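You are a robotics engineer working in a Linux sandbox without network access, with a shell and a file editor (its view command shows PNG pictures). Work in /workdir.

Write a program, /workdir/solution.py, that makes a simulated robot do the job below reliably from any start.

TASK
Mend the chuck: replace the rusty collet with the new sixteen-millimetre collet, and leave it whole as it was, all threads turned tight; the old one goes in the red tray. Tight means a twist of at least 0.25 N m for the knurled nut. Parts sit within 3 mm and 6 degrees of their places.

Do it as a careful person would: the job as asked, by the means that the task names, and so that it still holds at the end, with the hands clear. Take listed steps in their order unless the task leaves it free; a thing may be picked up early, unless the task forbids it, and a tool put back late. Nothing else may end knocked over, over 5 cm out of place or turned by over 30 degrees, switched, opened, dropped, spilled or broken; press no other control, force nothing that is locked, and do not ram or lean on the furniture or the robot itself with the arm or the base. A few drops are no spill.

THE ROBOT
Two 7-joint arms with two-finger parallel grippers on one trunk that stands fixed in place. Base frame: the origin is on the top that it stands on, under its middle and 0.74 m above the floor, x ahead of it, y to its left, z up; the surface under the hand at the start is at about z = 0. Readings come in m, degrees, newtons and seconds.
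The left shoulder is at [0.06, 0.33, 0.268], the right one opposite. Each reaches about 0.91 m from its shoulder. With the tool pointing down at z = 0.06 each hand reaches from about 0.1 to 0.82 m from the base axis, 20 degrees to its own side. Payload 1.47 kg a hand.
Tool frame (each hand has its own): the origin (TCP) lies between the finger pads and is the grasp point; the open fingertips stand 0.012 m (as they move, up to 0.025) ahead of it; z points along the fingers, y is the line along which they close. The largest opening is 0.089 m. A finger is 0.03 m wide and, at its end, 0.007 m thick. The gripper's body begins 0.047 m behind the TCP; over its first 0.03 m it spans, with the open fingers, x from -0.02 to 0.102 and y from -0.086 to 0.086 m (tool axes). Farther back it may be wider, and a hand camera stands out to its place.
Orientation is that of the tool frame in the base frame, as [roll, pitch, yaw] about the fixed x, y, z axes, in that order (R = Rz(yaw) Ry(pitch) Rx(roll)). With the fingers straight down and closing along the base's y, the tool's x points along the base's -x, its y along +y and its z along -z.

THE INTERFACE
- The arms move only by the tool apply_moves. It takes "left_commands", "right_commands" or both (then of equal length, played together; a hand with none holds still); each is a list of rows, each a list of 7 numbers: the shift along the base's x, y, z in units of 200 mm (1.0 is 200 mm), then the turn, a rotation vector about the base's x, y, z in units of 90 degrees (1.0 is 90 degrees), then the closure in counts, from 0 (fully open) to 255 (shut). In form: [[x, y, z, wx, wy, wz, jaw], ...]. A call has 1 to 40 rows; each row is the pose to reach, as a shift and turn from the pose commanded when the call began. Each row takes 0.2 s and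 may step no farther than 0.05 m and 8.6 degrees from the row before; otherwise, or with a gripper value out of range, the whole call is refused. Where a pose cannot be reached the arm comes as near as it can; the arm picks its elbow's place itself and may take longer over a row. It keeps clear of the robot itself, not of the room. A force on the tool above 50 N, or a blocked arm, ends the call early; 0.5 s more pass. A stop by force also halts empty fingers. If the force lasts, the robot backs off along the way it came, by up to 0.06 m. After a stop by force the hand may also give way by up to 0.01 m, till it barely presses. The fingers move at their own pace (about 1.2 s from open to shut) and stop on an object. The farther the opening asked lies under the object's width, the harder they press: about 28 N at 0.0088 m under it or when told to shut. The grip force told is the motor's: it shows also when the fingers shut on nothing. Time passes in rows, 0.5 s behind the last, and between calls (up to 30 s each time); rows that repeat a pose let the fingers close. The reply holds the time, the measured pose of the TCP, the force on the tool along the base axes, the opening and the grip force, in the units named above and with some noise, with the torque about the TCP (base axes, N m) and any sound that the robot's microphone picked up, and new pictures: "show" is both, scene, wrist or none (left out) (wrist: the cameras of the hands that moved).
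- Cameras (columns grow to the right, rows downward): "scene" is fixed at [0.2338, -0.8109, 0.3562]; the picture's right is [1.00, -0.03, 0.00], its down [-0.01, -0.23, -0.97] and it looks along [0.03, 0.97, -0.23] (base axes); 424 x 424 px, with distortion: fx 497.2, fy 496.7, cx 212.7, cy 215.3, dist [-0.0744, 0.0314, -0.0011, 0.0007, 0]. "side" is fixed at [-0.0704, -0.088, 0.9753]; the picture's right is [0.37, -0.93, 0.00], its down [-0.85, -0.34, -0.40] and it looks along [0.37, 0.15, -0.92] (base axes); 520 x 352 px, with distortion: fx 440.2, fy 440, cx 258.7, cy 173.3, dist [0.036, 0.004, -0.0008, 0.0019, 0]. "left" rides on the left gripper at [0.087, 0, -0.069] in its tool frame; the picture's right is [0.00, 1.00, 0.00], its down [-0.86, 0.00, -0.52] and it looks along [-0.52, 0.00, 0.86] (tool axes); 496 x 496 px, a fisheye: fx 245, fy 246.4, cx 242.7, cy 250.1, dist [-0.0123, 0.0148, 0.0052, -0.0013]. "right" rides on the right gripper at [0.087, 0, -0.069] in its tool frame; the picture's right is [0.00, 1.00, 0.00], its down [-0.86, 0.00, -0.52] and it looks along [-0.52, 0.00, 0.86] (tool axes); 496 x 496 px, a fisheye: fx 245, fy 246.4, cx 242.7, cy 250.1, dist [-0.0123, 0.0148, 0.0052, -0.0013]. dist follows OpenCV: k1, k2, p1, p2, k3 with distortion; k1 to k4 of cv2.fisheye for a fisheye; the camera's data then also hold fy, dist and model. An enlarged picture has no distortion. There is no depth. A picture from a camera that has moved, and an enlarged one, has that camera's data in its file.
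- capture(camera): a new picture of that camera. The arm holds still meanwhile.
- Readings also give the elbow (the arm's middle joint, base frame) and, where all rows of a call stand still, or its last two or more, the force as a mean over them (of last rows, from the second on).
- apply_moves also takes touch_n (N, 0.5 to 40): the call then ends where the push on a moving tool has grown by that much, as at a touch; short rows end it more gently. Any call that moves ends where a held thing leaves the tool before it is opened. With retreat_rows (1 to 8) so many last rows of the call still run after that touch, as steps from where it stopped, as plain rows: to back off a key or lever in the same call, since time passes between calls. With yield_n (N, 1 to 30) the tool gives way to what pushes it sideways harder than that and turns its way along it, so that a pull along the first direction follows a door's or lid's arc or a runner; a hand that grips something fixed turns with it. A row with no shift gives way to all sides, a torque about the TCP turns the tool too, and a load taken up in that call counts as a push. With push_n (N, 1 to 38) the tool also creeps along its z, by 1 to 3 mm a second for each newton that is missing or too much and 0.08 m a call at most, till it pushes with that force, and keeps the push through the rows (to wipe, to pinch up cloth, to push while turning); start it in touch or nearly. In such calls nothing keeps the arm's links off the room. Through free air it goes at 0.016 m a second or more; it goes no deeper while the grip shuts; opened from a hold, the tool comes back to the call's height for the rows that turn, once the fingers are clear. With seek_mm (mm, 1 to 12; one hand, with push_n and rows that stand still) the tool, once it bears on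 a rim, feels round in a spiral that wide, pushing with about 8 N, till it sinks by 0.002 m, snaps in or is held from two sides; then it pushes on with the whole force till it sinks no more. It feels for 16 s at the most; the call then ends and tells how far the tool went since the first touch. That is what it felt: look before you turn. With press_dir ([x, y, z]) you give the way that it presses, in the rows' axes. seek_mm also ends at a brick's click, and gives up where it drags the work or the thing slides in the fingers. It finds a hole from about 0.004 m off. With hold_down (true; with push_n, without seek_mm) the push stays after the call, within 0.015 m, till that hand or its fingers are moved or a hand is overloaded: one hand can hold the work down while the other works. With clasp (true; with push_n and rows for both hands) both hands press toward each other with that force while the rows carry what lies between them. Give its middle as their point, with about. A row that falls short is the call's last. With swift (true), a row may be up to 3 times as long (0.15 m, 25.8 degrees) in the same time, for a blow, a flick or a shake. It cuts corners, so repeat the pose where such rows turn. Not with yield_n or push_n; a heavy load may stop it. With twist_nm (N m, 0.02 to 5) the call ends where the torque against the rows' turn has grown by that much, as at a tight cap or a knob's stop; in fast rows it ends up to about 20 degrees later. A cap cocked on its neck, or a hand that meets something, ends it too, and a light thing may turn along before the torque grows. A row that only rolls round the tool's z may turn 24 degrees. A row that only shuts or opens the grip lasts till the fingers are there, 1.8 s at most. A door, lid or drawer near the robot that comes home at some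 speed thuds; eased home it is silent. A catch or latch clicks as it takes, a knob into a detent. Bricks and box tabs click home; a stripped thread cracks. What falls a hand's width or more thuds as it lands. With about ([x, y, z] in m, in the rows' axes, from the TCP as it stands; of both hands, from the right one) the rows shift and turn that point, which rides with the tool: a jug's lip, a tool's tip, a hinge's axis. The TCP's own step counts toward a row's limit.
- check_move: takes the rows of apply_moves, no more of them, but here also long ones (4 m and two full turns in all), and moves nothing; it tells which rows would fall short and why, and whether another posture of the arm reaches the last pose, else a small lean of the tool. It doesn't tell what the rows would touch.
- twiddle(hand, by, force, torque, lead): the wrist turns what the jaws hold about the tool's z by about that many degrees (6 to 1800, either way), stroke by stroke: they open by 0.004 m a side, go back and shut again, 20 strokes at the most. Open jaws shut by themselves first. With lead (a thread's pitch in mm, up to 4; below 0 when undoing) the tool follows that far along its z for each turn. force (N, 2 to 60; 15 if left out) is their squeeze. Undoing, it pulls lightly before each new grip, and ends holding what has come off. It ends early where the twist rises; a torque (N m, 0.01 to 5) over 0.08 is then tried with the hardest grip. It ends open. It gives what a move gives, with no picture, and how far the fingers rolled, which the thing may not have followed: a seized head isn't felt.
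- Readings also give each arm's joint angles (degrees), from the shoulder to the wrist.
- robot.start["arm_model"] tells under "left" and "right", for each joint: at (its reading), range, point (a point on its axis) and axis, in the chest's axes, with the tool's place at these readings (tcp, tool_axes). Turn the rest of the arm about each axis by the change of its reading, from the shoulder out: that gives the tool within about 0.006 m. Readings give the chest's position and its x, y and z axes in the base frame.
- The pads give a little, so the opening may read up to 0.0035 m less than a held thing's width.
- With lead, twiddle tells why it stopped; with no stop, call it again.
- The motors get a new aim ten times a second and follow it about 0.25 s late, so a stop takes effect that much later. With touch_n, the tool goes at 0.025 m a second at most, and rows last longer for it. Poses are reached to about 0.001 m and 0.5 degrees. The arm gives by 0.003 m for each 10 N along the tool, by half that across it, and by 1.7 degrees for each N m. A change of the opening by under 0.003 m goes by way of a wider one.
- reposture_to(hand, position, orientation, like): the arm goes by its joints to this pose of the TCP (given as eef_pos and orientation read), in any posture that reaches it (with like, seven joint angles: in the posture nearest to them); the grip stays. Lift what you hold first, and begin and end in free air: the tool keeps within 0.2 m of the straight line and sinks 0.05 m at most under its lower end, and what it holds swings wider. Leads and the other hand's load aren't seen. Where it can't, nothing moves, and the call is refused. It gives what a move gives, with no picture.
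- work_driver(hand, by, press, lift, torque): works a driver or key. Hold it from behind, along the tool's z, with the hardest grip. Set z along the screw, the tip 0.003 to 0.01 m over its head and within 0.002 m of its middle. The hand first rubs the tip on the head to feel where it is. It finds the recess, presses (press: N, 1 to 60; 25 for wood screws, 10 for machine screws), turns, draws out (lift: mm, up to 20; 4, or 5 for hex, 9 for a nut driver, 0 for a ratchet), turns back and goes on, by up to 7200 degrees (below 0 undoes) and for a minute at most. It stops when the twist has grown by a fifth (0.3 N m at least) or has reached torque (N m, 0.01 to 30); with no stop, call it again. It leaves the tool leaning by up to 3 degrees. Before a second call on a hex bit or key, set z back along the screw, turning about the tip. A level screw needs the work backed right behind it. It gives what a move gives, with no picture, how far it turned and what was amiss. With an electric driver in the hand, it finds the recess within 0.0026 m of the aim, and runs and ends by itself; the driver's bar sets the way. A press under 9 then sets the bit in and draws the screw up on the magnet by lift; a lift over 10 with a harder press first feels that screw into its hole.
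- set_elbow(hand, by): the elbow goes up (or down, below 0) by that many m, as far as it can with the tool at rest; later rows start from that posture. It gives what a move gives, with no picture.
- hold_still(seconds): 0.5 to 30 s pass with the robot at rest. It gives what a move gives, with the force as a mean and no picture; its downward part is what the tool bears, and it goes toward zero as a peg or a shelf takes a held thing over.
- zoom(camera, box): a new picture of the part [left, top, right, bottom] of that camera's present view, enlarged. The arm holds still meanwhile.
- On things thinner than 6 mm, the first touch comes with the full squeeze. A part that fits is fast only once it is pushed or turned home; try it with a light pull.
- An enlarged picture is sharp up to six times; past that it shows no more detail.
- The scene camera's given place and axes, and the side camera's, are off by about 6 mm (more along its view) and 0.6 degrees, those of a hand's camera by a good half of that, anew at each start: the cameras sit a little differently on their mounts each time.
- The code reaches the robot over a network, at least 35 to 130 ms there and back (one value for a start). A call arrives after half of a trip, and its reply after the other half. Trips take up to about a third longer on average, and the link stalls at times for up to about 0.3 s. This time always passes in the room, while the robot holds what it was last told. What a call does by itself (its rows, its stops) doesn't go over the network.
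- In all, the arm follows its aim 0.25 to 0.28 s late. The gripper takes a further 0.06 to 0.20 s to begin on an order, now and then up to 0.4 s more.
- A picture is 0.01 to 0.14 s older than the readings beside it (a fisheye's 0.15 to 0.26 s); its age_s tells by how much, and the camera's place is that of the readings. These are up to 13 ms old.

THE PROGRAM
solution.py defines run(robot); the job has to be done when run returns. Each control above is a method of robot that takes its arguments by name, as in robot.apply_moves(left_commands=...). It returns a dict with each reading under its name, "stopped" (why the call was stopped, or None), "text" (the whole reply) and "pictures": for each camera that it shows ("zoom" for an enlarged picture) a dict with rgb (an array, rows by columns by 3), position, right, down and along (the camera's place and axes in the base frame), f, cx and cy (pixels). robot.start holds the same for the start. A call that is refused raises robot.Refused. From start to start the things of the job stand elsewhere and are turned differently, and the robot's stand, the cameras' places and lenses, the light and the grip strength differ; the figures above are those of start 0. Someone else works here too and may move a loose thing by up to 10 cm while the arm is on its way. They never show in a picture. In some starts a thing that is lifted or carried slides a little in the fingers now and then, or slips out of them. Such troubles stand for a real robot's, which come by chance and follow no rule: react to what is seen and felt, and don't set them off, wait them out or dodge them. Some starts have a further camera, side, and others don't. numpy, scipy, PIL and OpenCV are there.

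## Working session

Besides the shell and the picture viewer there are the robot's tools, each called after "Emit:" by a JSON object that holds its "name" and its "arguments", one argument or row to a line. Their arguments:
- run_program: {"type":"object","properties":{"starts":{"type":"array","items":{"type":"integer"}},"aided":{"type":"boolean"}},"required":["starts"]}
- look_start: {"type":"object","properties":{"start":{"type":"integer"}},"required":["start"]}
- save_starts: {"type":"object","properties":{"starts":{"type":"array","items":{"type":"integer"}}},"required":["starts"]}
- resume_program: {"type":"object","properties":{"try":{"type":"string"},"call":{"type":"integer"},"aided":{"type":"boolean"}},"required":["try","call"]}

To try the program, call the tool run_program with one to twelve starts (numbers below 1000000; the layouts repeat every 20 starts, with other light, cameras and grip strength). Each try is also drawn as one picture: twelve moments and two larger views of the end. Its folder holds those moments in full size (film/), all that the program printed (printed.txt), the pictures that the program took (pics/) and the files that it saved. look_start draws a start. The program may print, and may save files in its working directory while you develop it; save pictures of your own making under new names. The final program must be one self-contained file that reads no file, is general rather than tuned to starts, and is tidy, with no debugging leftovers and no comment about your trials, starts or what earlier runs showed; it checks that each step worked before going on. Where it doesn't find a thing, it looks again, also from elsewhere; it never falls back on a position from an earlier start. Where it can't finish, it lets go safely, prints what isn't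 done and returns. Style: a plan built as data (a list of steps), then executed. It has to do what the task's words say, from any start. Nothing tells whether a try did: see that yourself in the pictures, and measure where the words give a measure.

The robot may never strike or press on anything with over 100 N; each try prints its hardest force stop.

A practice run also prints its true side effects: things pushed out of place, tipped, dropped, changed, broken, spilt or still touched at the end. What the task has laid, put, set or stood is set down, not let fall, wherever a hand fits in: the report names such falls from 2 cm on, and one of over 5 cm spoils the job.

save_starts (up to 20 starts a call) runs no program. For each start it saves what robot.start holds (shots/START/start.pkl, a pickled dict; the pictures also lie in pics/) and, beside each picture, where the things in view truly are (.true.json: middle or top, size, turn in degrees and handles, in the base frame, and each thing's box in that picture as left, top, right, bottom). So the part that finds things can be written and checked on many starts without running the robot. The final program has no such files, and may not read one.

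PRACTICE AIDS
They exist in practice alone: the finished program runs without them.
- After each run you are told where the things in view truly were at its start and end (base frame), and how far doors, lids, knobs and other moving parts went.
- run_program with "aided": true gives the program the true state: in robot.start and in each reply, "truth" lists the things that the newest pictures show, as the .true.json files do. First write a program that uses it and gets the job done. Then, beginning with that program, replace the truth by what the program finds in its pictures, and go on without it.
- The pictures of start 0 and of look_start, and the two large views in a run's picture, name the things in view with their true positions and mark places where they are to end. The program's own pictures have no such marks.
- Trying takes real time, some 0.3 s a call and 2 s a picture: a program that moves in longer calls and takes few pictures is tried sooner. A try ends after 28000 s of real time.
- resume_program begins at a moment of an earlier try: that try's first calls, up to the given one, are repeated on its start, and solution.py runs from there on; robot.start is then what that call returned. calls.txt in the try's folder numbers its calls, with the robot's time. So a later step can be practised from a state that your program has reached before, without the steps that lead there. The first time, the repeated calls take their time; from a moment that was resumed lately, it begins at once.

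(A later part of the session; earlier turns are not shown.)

```bash
cd /workdir && sed -n 1020,1553p solution.py
```

```text
        self.bench = Bench(self.arms)
        self.planner = Planner(self.bench)
        self.arm = self.right        # the one at work
        self.hold = None             # on the part in its fingers
        self.seen = {}               # where each part was last seen or left
        self.misled = {part: [] for part in (NUT, OLD_COLLET, NEW_COLLET)}       # where it was not after all

    @property
    def eye(self):
        return self.eyes[self.arm]

    def at_chuck(self, height):
        return Place(level(self.bench.chuck, height))

    def is_upright_on_chuck(self, place, slack):
        return apart(place.middle, self.bench.chuck) < slack and angle_between(place.axis, UP) < 7

    # ------------------------------------------------------------ getting about

    def lookout(self, arm, inward, reach=0.33):
        """A pose high over the table, swung so far from straight ahead towards the other arm."""
        return Pose(arm.base + reach * unit(inward * arm.sign) + 0.42 * UP, inward * arm.sign, 0.0)

    def faults(self, arm, hold, stations):
        """How much room a way lacks, to firm things and to others, and how many poses on it strain the arm."""
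        way = arm.through(stations, 0.02)
        centres, radii = arm.balls(way, hold.gap() if hold else WIDEST)
        if hold:
            centres, radii = np.hstack([centres, [[hold.place(pose).middle] for pose in way]]), np.r_[radii, 0.022]
        spindle_top = NUT_TOP if not hold else COLLET_TOP if hold.part is NUT else SOCKET_RIM
        lacks = [max(0.003 - room.min(), 0) for room in self.bench.clearance(arm, centres, radii, spindle_top)]
        return *lacks, np.count_nonzero(~arm.reaches(way))

    def travel(self, goal, arm=None):
        """Go to a pose over the table by the lowest way that is clear and easy for the arm."""
        arm = arm or self.arm
        hold = self.hold if arm is self.arm else None
        if not hold:
            if arm.is_tangled():
                arm.rise()
                arm.reposture(self.lookout(arm, arm.inward(arm.pose().point)))
            arm.opening = WIDEST
        arm.centre_elbow()
        start, ways = arm.pose(), []
        if apart(start.point, goal.point) < 0.04:
            ways.append((start, goal))
        for height in TRAVEL_HEIGHTS:
            first, last = (pose.at(max(pose.point[2], height)) for pose in (start, goal))
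            ways += [(first, last), (first, first._replace(lean=0), last._replace(lean=0), last)]
        stations = min(ways, key=lambda stations: self.faults(arm, hold, stations))
        arm.move(*stations, goal, stride=0.025 if hold else 0.04)

    def take_over(self, arm, points):
        """Let an arm work at these points, with the other one parked out of its way."""
        other = self.left if arm is self.right else self.right
        points = points + [arm.pose().ahead(-WRIST_BACK)]
        park = max(self.lookout(other, 10), self.lookout(other, 3, 0.42),
                   key=lambda park: min(0.22, *(apart(park.point, point) for point in points)))
        if np.linalg.norm(other.pose().point - park.point) > 0.04:
            self.travel(park, other)
        self.arm = arm
        if self.eye.chuck is not None:
            self.bench.chuck = self.eye.chuck

    def turning_arm(self):
        """Put an arm to work that can turn the nut through whole strokes."""
        point = level(self.bench.chuck, NUT_TOP)
        for arm in sorted(self.arms, key=lambda arm: (apart(point, arm.base) > 0.48, arm is not self.arm)):
            ends = [Pose(point, arm.outward(point) + way * STROKE / 2, 0) for way in (-1, 1)]
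            if arm.reaches(ends + [pose.backed() for pose in ends]).all():
                self.take_over(arm, [point])
                return arm
        raise Trouble("no hand can turn the nut")

    # ------------------------------------------------------------ looking

    def measure(self, part, point, reach):
        """The best fit of a part near a point in the working hand's camera; a look-alike scores nothing."""
        view, on_chuck = self.eye.close_up(point, 0.06 + 2 * reach), self.bench.on_chuck(point)
        if on_chuck:
            home = self.at_chuck(NUT_HOME if part is NUT else COLLET_HOME).middle
            axes = [UP, -UP] + [tilted(tilt, heading) for tilt in (15, 35, 60, 85) for heading in range(0, 360, 45)]
            guesses = [Place(home + rise * UP, axis) for rise in (0, 0.006, 0.013, 0.021) for axis in axes]
            fit = fit_freely(view, part, fit_part(view, part, guesses, 0.01))
        else:
            near = np.linalg.norm(view.position - point) < 0.25          # heights cannot be told from afar
            floor = self.bench.floor(point[None])
            fit = fit_resting(view, part, point, {floor, 0.0, near * BLOCK_TOP}, reach)
            if 0.45 < fit.score / part.sure < 1.2:
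                middle, axis, score = fit_propped(view, part, point, floor, reach, fit)
                if score > max(fit.score + 0.25 * part.sure, part.sure):
                    fit = Place(middle if near else view.in_line(middle, floor + extent(part, -axis[2])), axis, score)
        printed = self.bench.off_leaflet(fit.middle) < -0.005
        if printed or part.slits and not self.eye.is_collet(view, part, fit):
            return fit._replace(score=0.0)
        if part is NUT and not on_chuck and not is_dark(view, fit, self.eye.first.white):
            return fit._replace(score=0.75 * fit.score)
        if part.slits and on_chuck and fit.middle[2] < COLLET_HOME + 0.003 and self.is_upright_on_chuck(fit, 0.008):
            return Place(home, UP, fit.score)        # the socket centres a collet that is this deep in it
        return fit

    def recognise(self, part, point, reach=0.018):
        """The place of a part if the working hand's camera clearly shows it near a point, else None."""
        fit = self.measure(part, point, reach)
        if fit.score < part.sure:
            return None
        self.seen[part] = fit.middle
        return fit

    def look_on_chuck(self, part):
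        """The place of a part if it is on the chuck, else None."""
        arm, middle = self.arm, self.at_chuck(NUT_HOME).middle
        if apart(arm.pose().point, middle) < 0.01 and abs(arm.pose().lean) < 2:
            heading = arm.pose().heading
        else:
            heading = self.turning_arm().outward(middle)
        self.travel(Pose(level(self.bench.chuck, 0.147), heading, 0))
        return self.recognise(part, middle)

    def likely_points(self, part):
        """Points on the table where a part may be, judged from where the working hand is."""
        view, bench, near, first = self.eye.overview(), self.bench, self.seen.get(part), self.eye.first
        bench.tray = find_tray([view]) or bench.tray
        if bench.leaflet:
            view.hide(leaflet_corners(bench.leaflet, 0.05))      # a part may lie against its foot
        changes = find_changes(first, view)[:6] if np.linalg.norm(first.position - view.position) < 0.03 else []
        bench.remember(view)
        view.hide(post_corners(bench.chuck, 0.03, NUT_TOP))
        view.taken *= 1 - cv2.dilate(np.maximum(view.blue, view.red), np.ones((7, 7)))
        quality = {NUT: "black", OLD_COLLET: "rust", NEW_COLLET: "taken"}[part]
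        blobs = find_blobs([view], quality, 0.018, span(part) / 2, bench.chuck if near is None else near)[:5]
        tried = [self.seen[other] for other in self.seen if other is not part and not bench.on_chuck(self.seen[other])]
        for point in ([] if near is None or bench.on_chuck(near) else [near]) + blobs[:1] + changes + blobs[1:]:
            if all(apart(point, other) > 0.012 for other in tried):
                tried.append(point)
                yield level(point, 0.018)

    def sightings(self, part):
        """Fits of a part, first on the chuck if it may be there and then all over the table."""
        near = self.seen.get(part, self.bench.chuck)
        if part in self.seen and apart(near, self.bench.chuck) < 0.07:
            yield self.look_on_chuck(part)
        arms = sorted(self.arms, key=lambda arm: apart(near, arm.base) - 0.15 * (arm is self.arm))
        for swings, arm in product(LOOKOUTS, arms):
            pose = self.lookout(arm, swings[arm.side])
            self.take_over(arm, [pose.point])
            self.travel(pose)
            for point in self.likely_points(part):
                yield self.measure(part, point, 0.024)

    def find(self, part):
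        """The place of a part: the first sure one, else the likeliest; a very clear fit outweighs all weak ones."""
        def trust(fit):
            return fit.score * 0.8 ** sum(apart(fit.middle, point) < 0.03 for point in self.misled[part])

        fits, best = [], None
        for fit in self.sightings(part):
            if fit and fit.score > 0.72 * part.sure:
                fits.append(fit)
                best = max([fit for fit in fits if fit.score > 1.3 * part.sure] or fits, key=trust)
                if trust(best) > part.sure:
                    break
        if not best:
            raise Trouble(f"the {part.name} is nowhere to be seen")
        self.seen[part] = best.middle
        return best

    def look_in_hand(self):
        """Measure how the held part sits now, for it may have slid or swung between the pads."""
        hold, axes, tcp = self.hold, self.arm.axes(), self.arm.read("eef_pos")
        part, place = hold.part, hold.place(self.arm.pose())
        view, waist = self.eye.close_up(place.middle, 0.09), place.middle + part.waist * place.axis
        swings = Rotation.from_rotvec(np.outer(range(-90, 91, 6), axes[:, 1]), degrees=True).apply(place.axis)
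        guesses = [Place(waist - part.waist * axis, axis) for axis in swings]
        moved = fit_part(view, part, guesses, 0.012, axes.T[::2], axes.T[1:2])
        moved, kept = (fit_part(view, part, [guess], 0.001, axes.T) for guess in (moved, place))
        fit = moved if moved.score > 1.12 * kept.score else kept
        if fit.score > part.sure:
            self.hold = hold._replace(offset=axes.T @ (fit.middle - tcp), slant=axes.T @ fit.axis)

    def tray_has_moved(self):
        tray = find_tray([self.eye.overview()])
        if tray and apart(tray.point, self.bench.tray.point) > 0.025:
            self.bench.tray = tray
            return True
        return False

    # ------------------------------------------------------------ holding

    def holds(self):
        return self.hold and self.hold.fills(self.arm.gap())

    def close(self, hold):
        gap = self.arm.set_fingers(0.0)
        if not hold.fills(gap):
            raise Trouble(f"the fingers closed to {gap:.3f} m, not on the {hold.part.name}")

    def reach_for(self, pose, hold):
        """Bring the fingers round a part, giving up at an early touch."""
        arm = self.arm
        arm.opening = hold.opening
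        arm.move(pose.backed())
        if not arm.feel(pose.point - arm.pose().point, 4):
            arm.settle(pose)
        elif np.linalg.norm(pose.point - arm.pose().point) > 0.009:
            raise Trouble("the fingers met something on the way in")

    def pick(self, pose, hold):
        """Grip a part and lift it gently."""
        self.planner.failed.append(pose)
        self.reach_for(pose, hold)
        self.close(hold)
        self.planner.failed.pop()
        self.hold = hold._replace(offset=hold.offset + [1, 0, 1] * ((pose.point - self.arm.pose().point) @ pose.axes()))
        self.lift(PULL)

    def lift(self, height):
        if self.arm.feel(height * self.arm.way_up(), 12):
            raise Trouble(f"the {self.hold.part.name} does not come along: {self.link.reply['stopped']}")

    def carry(self, goals):
        """Take the held part to over one of the goals; gives the pose that sets it down there, and the goal."""
        arm, part = self.arm, self.hold.part
        self.lift(LIFT - PULL)
        for _ in range(4):
            slant = self.hold.slant
            stance = next(iter(self.planner.stances(arm, part, goals(), slant)), None)
            if not stance:
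                raise Trouble(f"the {part.name} cannot be set down as it is held")
            goal = stance.place
            self.take_over(arm, [goal.middle, stance.pose.ahead(-WRIST_BACK)])
            self.travel(self.hold.pose(stance.pose, goal.middle).shifted(LIFT * UP))
            if not self.holds():
                raise Trouble(f"the {part.name} has left the fingers")
            self.look_in_hand()
            swung = angle_between(slant, self.hold.slant) > 6
            if not swung and not (self.bench.in_tray(goal.middle) and self.tray_has_moved()):
                lean = stance.pose.lean - np.degrees(np.cross(self.hold.slant, stance.hold.slant)[1])
                return self.hold.pose(stance.pose._replace(lean=lean), goal.middle), goal
        raise Trouble(f"the {part.name} does not keep still in the fingers")

    def put(self, goals):
        """Set the held part down at one of the goals, and tell which."""
        arm, part = self.arm, self.hold.part
        pose, goal = self.carry(goals)
        arm.move(pose.shifted(LIFT * UP), stride=0.02)
        touched = any(arm.feel(pose.point + z * UP - arm.pose().point, 4) for z in (0.012, -0.008, -0.04))
        self.bench.taken[cells_near(goal.middle, 0.025)] = 1
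        if not self.holds():
            raise Trouble(f"the {part.name} has left the fingers")
        if not touched or arm.pose().point[2] > pose.point[2] + 0.011:
            raise Trouble(f"the {part.name} did not come to rest where it should")
        self.release()
        return goal

    def release(self):
        arm = self.arm
        if self.hold:
            self.seen[self.hold.part] = self.hold.place(arm.pose()).middle
        self.hold = None
        arm.set_fingers(min(arm.gap() + SLACK, WIDEST))
        arm.move(arm.pose().backed(), stride=0.02)

    def bring(self, part, place, goals):
        """Take a part to one of the goals, standing it up or handing it over on the table if need be."""
        for _ in range(8):
            self.bench.mind_clutter(place.middle)
            move = self.planner.next_move(part, place, goals(), self.arm)
            if not move:
                self.misled[part].append(place.middle)
                raise Trouble(f"no hand gets at the {part.name}")
            _, arm, grip, goal = move
            final = any(np.array_equal(goal.middle, end.middle) for end in goals())
            self.planner.failed.append(grip.pose)        # unless the hand gets there and sees the part
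            self.take_over(arm, [place.middle, goal.middle, grip.pose.ahead(-WRIST_BACK)])
            self.travel(grip.pose.backed())
            planned, place = place, self.recognise(part, place.middle) or self.recognise(part, place.middle, 0.035)
            if not place:
                self.misled[part].append(planned.middle)
                raise Trouble(f"the {part.name} is no longer where it was")
            self.planner.failed.pop()
            if apart(place.middle, planned.middle) < 0.012 and angle_between(place.axis, planned.axis) < 12:
                turn = wrap(bearing(place.axis) - bearing(planned.axis)) if lies(place) else 0
                pose = grip.pose._replace(heading=grip.pose.heading + turn)
                hold = grip.hold.kept_over(grip.floor, pose, place.middle)
                self.pick(hold.pose(pose, place.middle), hold)
                place = self.put(goals if final else lambda: [goal])
                if final:
                    return
        raise Trouble(f"the {part.name} does not stay as it is put")

    def set_aside(self):
        """Set the held part down on bare table, upright if it can be."""
        arm, part, slant = self.arm, self.hold.part, self.hold.slant
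        self.bench.mind_clutter(self.bench.chuck)
        for axes in ([UP], resting_axes(part, 45)):
            stances = self.planner.stances(arm, part, self.planner.spare_places(part, axes, 4, 0.05), slant)
            if stances:
                return self.put(lambda: [stances[0].place])
        raise Trouble(f"there is no room for the {part.name}")

    def let_go(self):
        """Get out of a trouble with empty hands."""
        arm = self.arm
        try:
            if self.holds() and not arm.feel(PULL * arm.way_up(), 12):
                self.set_aside()
        except Trouble as trouble:
            print(f"Could not set the part aside: {trouble}.")
        for _ in range(3):
            if not self.holds() or arm.feel(-0.12 * UP, 4):
                break
        if self.hold or arm.pose().point[2] < 0.14:
            self.release()

    # ------------------------------------------------------------ the thread

    def round_nut(self, height, turn):
        """The pose for gripping the nut on the chuck, turned so far from the arm's own direction."""
        middle = self.at_chuck(height).middle
        return NUT_HOLD.pose(Pose(middle, self.arm.outward(middle) + turn, 0), middle)

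    def grip_nut(self, height, turn):
        pose = self.round_nut(height, turn)
        self.travel(pose.backed())
        self.reach_for(pose, NUT_HOLD)
        self.close(NUT_HOLD)

    def regrip_nut(self, height, turn):
        """Let the nut go, turn the hand and grip it again."""
        arm, pose = self.arm, self.round_nut(height, turn)
        arm.set_fingers(NUT_HOLD.opening)
        arm.roll(turn - wrap(arm.pose().heading - arm.outward(pose.point)))
        arm.settle(pose)
        self.close(NUT_HOLD)

    def nut_comes_off(self):
        """Whether a light pull lifts the gripped nut."""
        if not self.arm.feel(PULL * UP, 7):
            self.hold = NUT_HOLD
        return self.hold

    def unscrew(self, place):
        """Turn the nut back until it is free."""
        arm, height = self.turning_arm(), place.middle[2]
        if self.is_home(place, 0, NUT_LOOSE - 0.002):
            self.grip_nut(height, -STROKE / 2)
        else:
            self.grip_nut(height, 0)
            if self.nut_comes_off():
                return
            if arm.roll(-STROKE / 2, twist_nm=0.2):      # caught on the thread's start, it must first be run on
                self.regrip_nut(height, -STROKE / 2)
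        for _ in range(10):
            rise = np.clip(NUT_LOOSE - height, 0, PITCH * STROKE / 360)
            arm.roll(STROKE, rise)
            height += rise
            if rise < 0.001 and self.nut_comes_off():
                return
            self.regrip_nut(height, -STROKE / 2)
        raise Trouble("the nut does not come off its thread")

    # ------------------------------------------------------------ the steps

    def survey(self):
        for arm in self.arms:
            arm.rise()
        bench = self.bench
        for swings in LOOKOUTS:
            for arm in sorted(self.arms, key=lambda arm: swings[arm.side]):
                arm.reposture(self.lookout(arm, swings[arm.side]))
            views = [self.eyes[arm].overview() for arm in self.arms]
            bench.leaflet = bench.leaflet or find_leaflet(views)
            bench.tray = bench.tray or find_tray(views)
            for view in views[::-1]:
                bench.remember(view)
            for point in find_chuck(views)[:3] if bench.chuck is None else ():
                guess = Place(level(point, NUT_HOME))
                view = self.eyes[min(self.arms, key=lambda arm: apart(arm.pose().point, point))].close_up(guess.middle)
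                fit = fit_part(view, NUT, [guess], 0.02)
                if fit.score > NUT.sure:
                    bench.chuck = level(fit.middle)
                    break
            if bench.chuck is not None and bench.tray and bench.leaflet:
                break
        if bench.chuck is None or not bench.tray:
            raise Trouble("the chuck or the tray is nowhere to be seen")
        self.seen[NUT] = self.seen[OLD_COLLET] = bench.chuck
        bench.mind_clutter(bench.chuck)

    def calibrate(self):
        """Measure the chuck's axis and each camera's mounting error by looking at the nut from three sides."""
        for arm in (self.left, self.right):
            eye, guess = self.eyes[arm], self.at_chuck(NUT_HOME)
            rounds = [[Pose(level(guess.middle, 0.147), arm.outward(guess.middle) + turn, lean)
                       for turn in (spread, 0, -spread)] for lean, spread in ((0, 100), (10, 60), (20, 45))]
            poses = next((poses for poses in rounds if arm.reaches(poses).all()), None)
            if eye.chuck is not None or not poses:
                continue
            self.take_over(arm, [guess.middle])
            equations, measured = [], []
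            for pose in poses:
                self.travel(pose)
                view = eye.close_up(guess.middle)
                fit = fit_freely(view, NUT, fit_part(view, NUT, [guess], 0.018), NO_TURN)
                equations.append(np.c_[np.eye(3)[:, :2], -arm.axes()])
                measured.append(fit.middle - NUT_HOME * UP)
            equations, measured = np.vstack(equations), np.hstack(measured)
            solution = np.linalg.lstsq(equations, measured, rcond=None)[0]
            if np.abs(equations @ solution - measured).max() > 0.0015:
                raise Trouble("the pictures of the chuck disagree")
            self.bench.chuck = eye.chuck = level(solution)
            eye.error = solution[2:]
            eye.first.position += self.lookout(arm, LOOKOUTS[0][arm.side]).axes() @ eye.error

    def find_new_collet(self):
        self.bench.fixtures = self.bench.taken_but_for(self.find(NEW_COLLET).middle)

    def take_nut_off(self):
        place = self.find(NUT)
        if self.bench.on_chuck(place.middle):
            self.unscrew(place)
            self.set_aside()

    def chuck_is_open(self):
        return self.look_on_chuck(OLD_COLLET)

    def tray_places(self):
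        tray = self.bench.tray
        axes = [UP, -UP] + [tilted(OLD_COLLET.lying, tray.yaw + turn) for turn in range(0, 360, 90)]
        return [resting(OLD_COLLET, level(tray.point, TRAY_FLOOR), axis) for axis in axes]

    def scrap_old_collet(self):
        place = self.find(OLD_COLLET)
        if not self.bench.in_tray(place.middle):
            self.bring(OLD_COLLET, place, self.tray_places)

    def old_collet_in_tray(self):
        return self.bench.in_tray(self.find(OLD_COLLET).middle)

    def is_home(self, place, low, high):
        """Whether a place is on the chuck's axis and between two heights."""
        return place and self.is_upright_on_chuck(place, 0.0028) and low < place.middle[2] < high

    def seat_new_collet(self):
        place = self.find(NEW_COLLET)
        if not self.is_home(place, COLLET_HOME - 0.002, COLLET_HOME + 0.002):
            self.bring(NEW_COLLET, place, lambda: [self.at_chuck(COLLET_HOME)])

    def new_collet_seated(self):
        return self.is_home(self.look_on_chuck(NEW_COLLET), COLLET_HOME - 0.002, COLLET_HOME + 0.002)

    def put_nut_on(self):
        place = self.find(NUT)
        if not self.bench.on_chuck(place.middle) or angle_between(place.axis, UP) > 20:
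            self.bring(NUT, place, lambda: [self.at_chuck(NUT_LOOSE)])
        self.turning_arm()
        self.grip_nut(NUT_LOOSE + 0.001, 0)
        self.regrip_nut(NUT_LOOSE + 0.001, 90)
        self.release()

    def nut_is_on(self):
        return self.is_home(self.look_on_chuck(NUT), NUT_HOME - 0.003, NUT_LOOSE + 0.002)

    def screw_nut_tight(self):
        arm, height, proofs = self.turning_arm(), self.seen[NUT][2], 0
        self.grip_nut(height, STROKE / 2)
        for _ in range(10):
            heading, fall = arm.pose().heading, np.clip(height - NUT_HOME, 0, PITCH * STROKE / 360)
            stopped = arm.roll(-STROKE, -fall, 22.5 if height > NUT_HOME + 0.002 else 9, twist_nm=0.12)
            turned = (heading - arm.pose().heading + 20) % 360 - 20
            height -= fall * turned / STROKE
            for _ in np.arange(turned, STROKE, 3) if stopped else ():
                arm.roll(-3)
                twist = abs(arm.read("moment")[2])
                proofs += twist >= TIGHT
                if proofs == PROOFS:
                    print(f"The nut is turned tight with {twist:.2f} N m.")
                    return self.release()
            self.regrip_nut(height, STROKE / 2)
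        raise Trouble("the nut does not get tight")

    def nut_is_home(self):
        return self.is_home(self.look_on_chuck(NUT), NUT_HOME - 0.003, NUT_HOME + 0.0022)

    def withdraw(self):
        self.travel(self.lookout(self.arm, self.arm.inward(self.bench.chuck) - 20))

    def hands_are_clear(self):
        return all(arm.pose().point[2] > LEAFLET_TOP + FINGER_TIP for arm in self.arms)


Step = namedtuple("Step", "what act check attempts")

PLAN = [
    Step("find the chuck and the tray", Job.survey, None, 2),
    Step("measure the chuck with both hands' cameras", Job.calibrate, None, 3),
    Step("find the new collet", Job.find_new_collet, None, 2),
    Step("unscrew the nut and set it aside", Job.take_nut_off, Job.chuck_is_open, 8),
    Step("put the rusty collet in the red tray", Job.scrap_old_collet, Job.old_collet_in_tray, 20),
    Step("seat the new collet in the chuck", Job.seat_new_collet, Job.new_collet_seated, 20),
    Step("put the nut on its thread", Job.put_nut_on, Job.nut_is_on, 20),
    Step("turn the nut tight", Job.screw_nut_tight, Job.nut_is_home, 3),
    Step("take the hands clear", Job.withdraw, Job.hands_are_clear, 2),
]


def carry_out(job, step):
    """Do a step until its check holds; tells whether it did."""
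    for _ in range(step.attempts):
        try:
            step.act(job)
            if step.check is None or step.check(job):
                return True
            print(f"Could not {step.what}: it does not look right.")
        except Trouble as trouble:
            print(f"Could not {step.what}: {trouble}.")
            try:
                job.let_go()
            except Trouble as worse:
                print(f"Could not let go: {worse}.")
        if job.link.knocks > 2 or job.link.reply["time"] > PATIENCE:
            break
    return False


def run(robot):
    job = Job(robot)
    for number, step in enumerate(PLAN):
        if not carry_out(job, step):
            job.arm.rise()
            print("Not done: " + "; ".join(step.what for step in PLAN[number:]) + ".")
            return
    print("The chuck is mended.")
```

```bash
cd /workdir && for s in 167 168; do echo == $s; ls runs/066_start$s; cat runs/066_start$s/printed.txt | cut -c1-300 | head -40; wc -l runs/066_start$s/calls.txt; done
```

```text
== 167
calls.txt
film
film.png
pics
printed.txt
solution.py
Could not seat the new collet in the chuck: the left arm was stopped: stopped in row 10 (left hand): the held thing left the tool; the commanded pose is now the measured one.
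Could not seat the new collet in the chuck: the new collet is no longer where it was.
Could not seat the new collet in the chuck: the left arm was stopped: stopped in row 11 (left hand): the arm was blocked (forearm on something outside); the commanded pose is now the measured one.
Could not seat the new collet in the chuck: the new collet is no longer where it was.
The nut is turned tight with 0.76 N m.
The chuck is mended.
461 runs/066_start167/calls.txt
== 168
calls.txt
film
film.png
pics
printed.txt
solution.py
Could not unscrew the nut and set it aside: the right arm was stopped: stopped in row 21 (right hand): the held thing left the tool; the commanded pose is now the measured one.
Could not seat the new collet in the chuck: the right arm was stopped: stopped in row 16 (right hand): the held thing left the tool; the commanded pose is now the measured one.
Could not seat the new collet in the chuck: the new collet is no longer where it was.
Could not seat the new collet in the chuck: the new collet is no longer where it was.
Could not seat the new collet in the chuck: the new collet is no longer where it was.
Could not seat the new collet in the chuck: the new collet is no longer where it was.
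Could not seat the new collet in the chuck: the new collet is no longer where it was.
Could not seat the new collet in the chuck: the new collet is no longer where it was.
Could not seat the new collet in the chuck: the new collet is no longer where it was.
Could not seat the new collet in the chuck: the new collet is no longer where it was.
Could not seat the new collet in the chuck: the new collet is no longer where it was.
Could not seat the new collet in the chuck: the new collet is no longer where it was.
Could not seat the new collet in the chuck: the new collet is no longer where it was.
Could not seat the new collet in the chuck: the new collet is no longer where it was.
Could not seat the new collet in the chuck: no hand gets at the new collet.
Could not seat the new collet in the chuck: the new collet is no longer where it was.
Could not seat the new collet in the chuck: the new collet is no longer where it was.
Could not seat the new collet in the chuck: the new collet is no longer where it was.
Could not seat the new collet in the chuck: the new collet is no longer where it was.
Could not seat the new collet in the chuck: the new collet is no longer where it was.
Could not seat the new collet in the chuck: the new collet is no longer where it was.
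Not done: seat the new collet in the chuck; put the nut on its thread; turn the nut tight; take the hands clear.
1700 runs/066_start168/calls.txt
```

```bash
cd /workdir && grep -n -i -E "stop|block" runs/066_start167/calls.txt | cut -c1-260 | head -30; sed -n 1,5p runs/066_start167/calls.txt | cut -c1-250; ls runs/066_start167/film runs/066_start167/pics | head -150 | tr '\n' ' '
```

```text
1 1.2 s apply_moves
2 2.2 s apply_moves
3 5.7 s reposture_to
4 9.5 s reposture_to
5 9.6 s capture
runs/066_start167/film: 00_0s.png 01_27s.png 02_63s.png 03_88s.png 04_113s.png 05_145s.png 06_209s.png 07_261s.png 08_322s.png 09_403s.png 10_558s.png 11_643s.png  runs/066_start167/pics: 000_left.json 000_left.png 000_right.json 000_right.png 000_scene.json 000_scene.png 000_side.json 000_side.png 006_right.json 006_right.png 007_left.json 007_left.png 008_zoom.json 008_zoom.png 012_zoom.json 012_zoom.png 015_zoom.json 015_zoom.png 019_zoom.json 019_zoom.png 027_zoom.json 027_zoom.png 030_zoom.json 030_zoom.png 034_zoom.json 034_zoom.png 037_right.json 037_right.png 038_zoom.json 038_zoom.png 041_zoom.json 041_zoom.png 081_zoom.json 081_zoom.png 089_zoom.json 089_zoom.png 091_zoom.json 091_zoom.png 095_zoom.json 095_zoom.png 107_zoom.json 107_zoom.png 108_right.json 108_right.png 118_left.json 118_left.png 119_zoom.json 119_zoom.png 122_left.json 122_left.png 123_zoom.json 123_zoom.png 127_zoom.json 127_zoom.png 141_zoom.json 141_zoom.png 146_right.json 146_right.png 147_zoom.json 147_zoom.png 148_zoom.json 148_zoom.png 149_zoom.json 149_zoom.png 150_zoom.json 150_zoom.png 151_zoom.json 151_zoom.png 152_zoom.json 152_zoom.png 153_zoom.json 153_zoom.png 154_zoom.json 154_zoom.png 155_zoom.json 155_zoom.png 160_left.json 160_left.png 161_zoom.json 161_zoom.png 162_zoom.json 162_zoom.png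 163_zoom.json 163_zoom.png 164_zoom.json 164_zoom.png 165_zoom.json 165_zoom.png 166_zoom.json 166_zoom.png 167_zoom.json 167_zoom.png 168_zoom.json 168_zoom.png 169_zoom.json 169_zoom.png 172_right.json 172_right.png 173_zoom.json 173_zoom.png 174_zoom.json 174_zoom.png 175_zoom.json 175_zoom.png 176_zoom.json 176_zoom.png 177_zoom.json 177_zoom.png 182_left.json 182_left.png 183_zoom.json 183_zoom.png 184_zoom.json 184_zoom.png 185_zoom.json 185_zoom.png 186_zoom.json 186_zoom.png 190_right.json 190_right.png 191_zoom.json 191_zoom.png 192_zoom.json 192_zoom.png 193_zoom.json 193_zoom.png 196_zoom.json 196_zoom.png 197_zoom.json 197_zoom.png 204_zoom.json 204_zoom.png 206_right.json 206_right.png 207_zoom.json 
```

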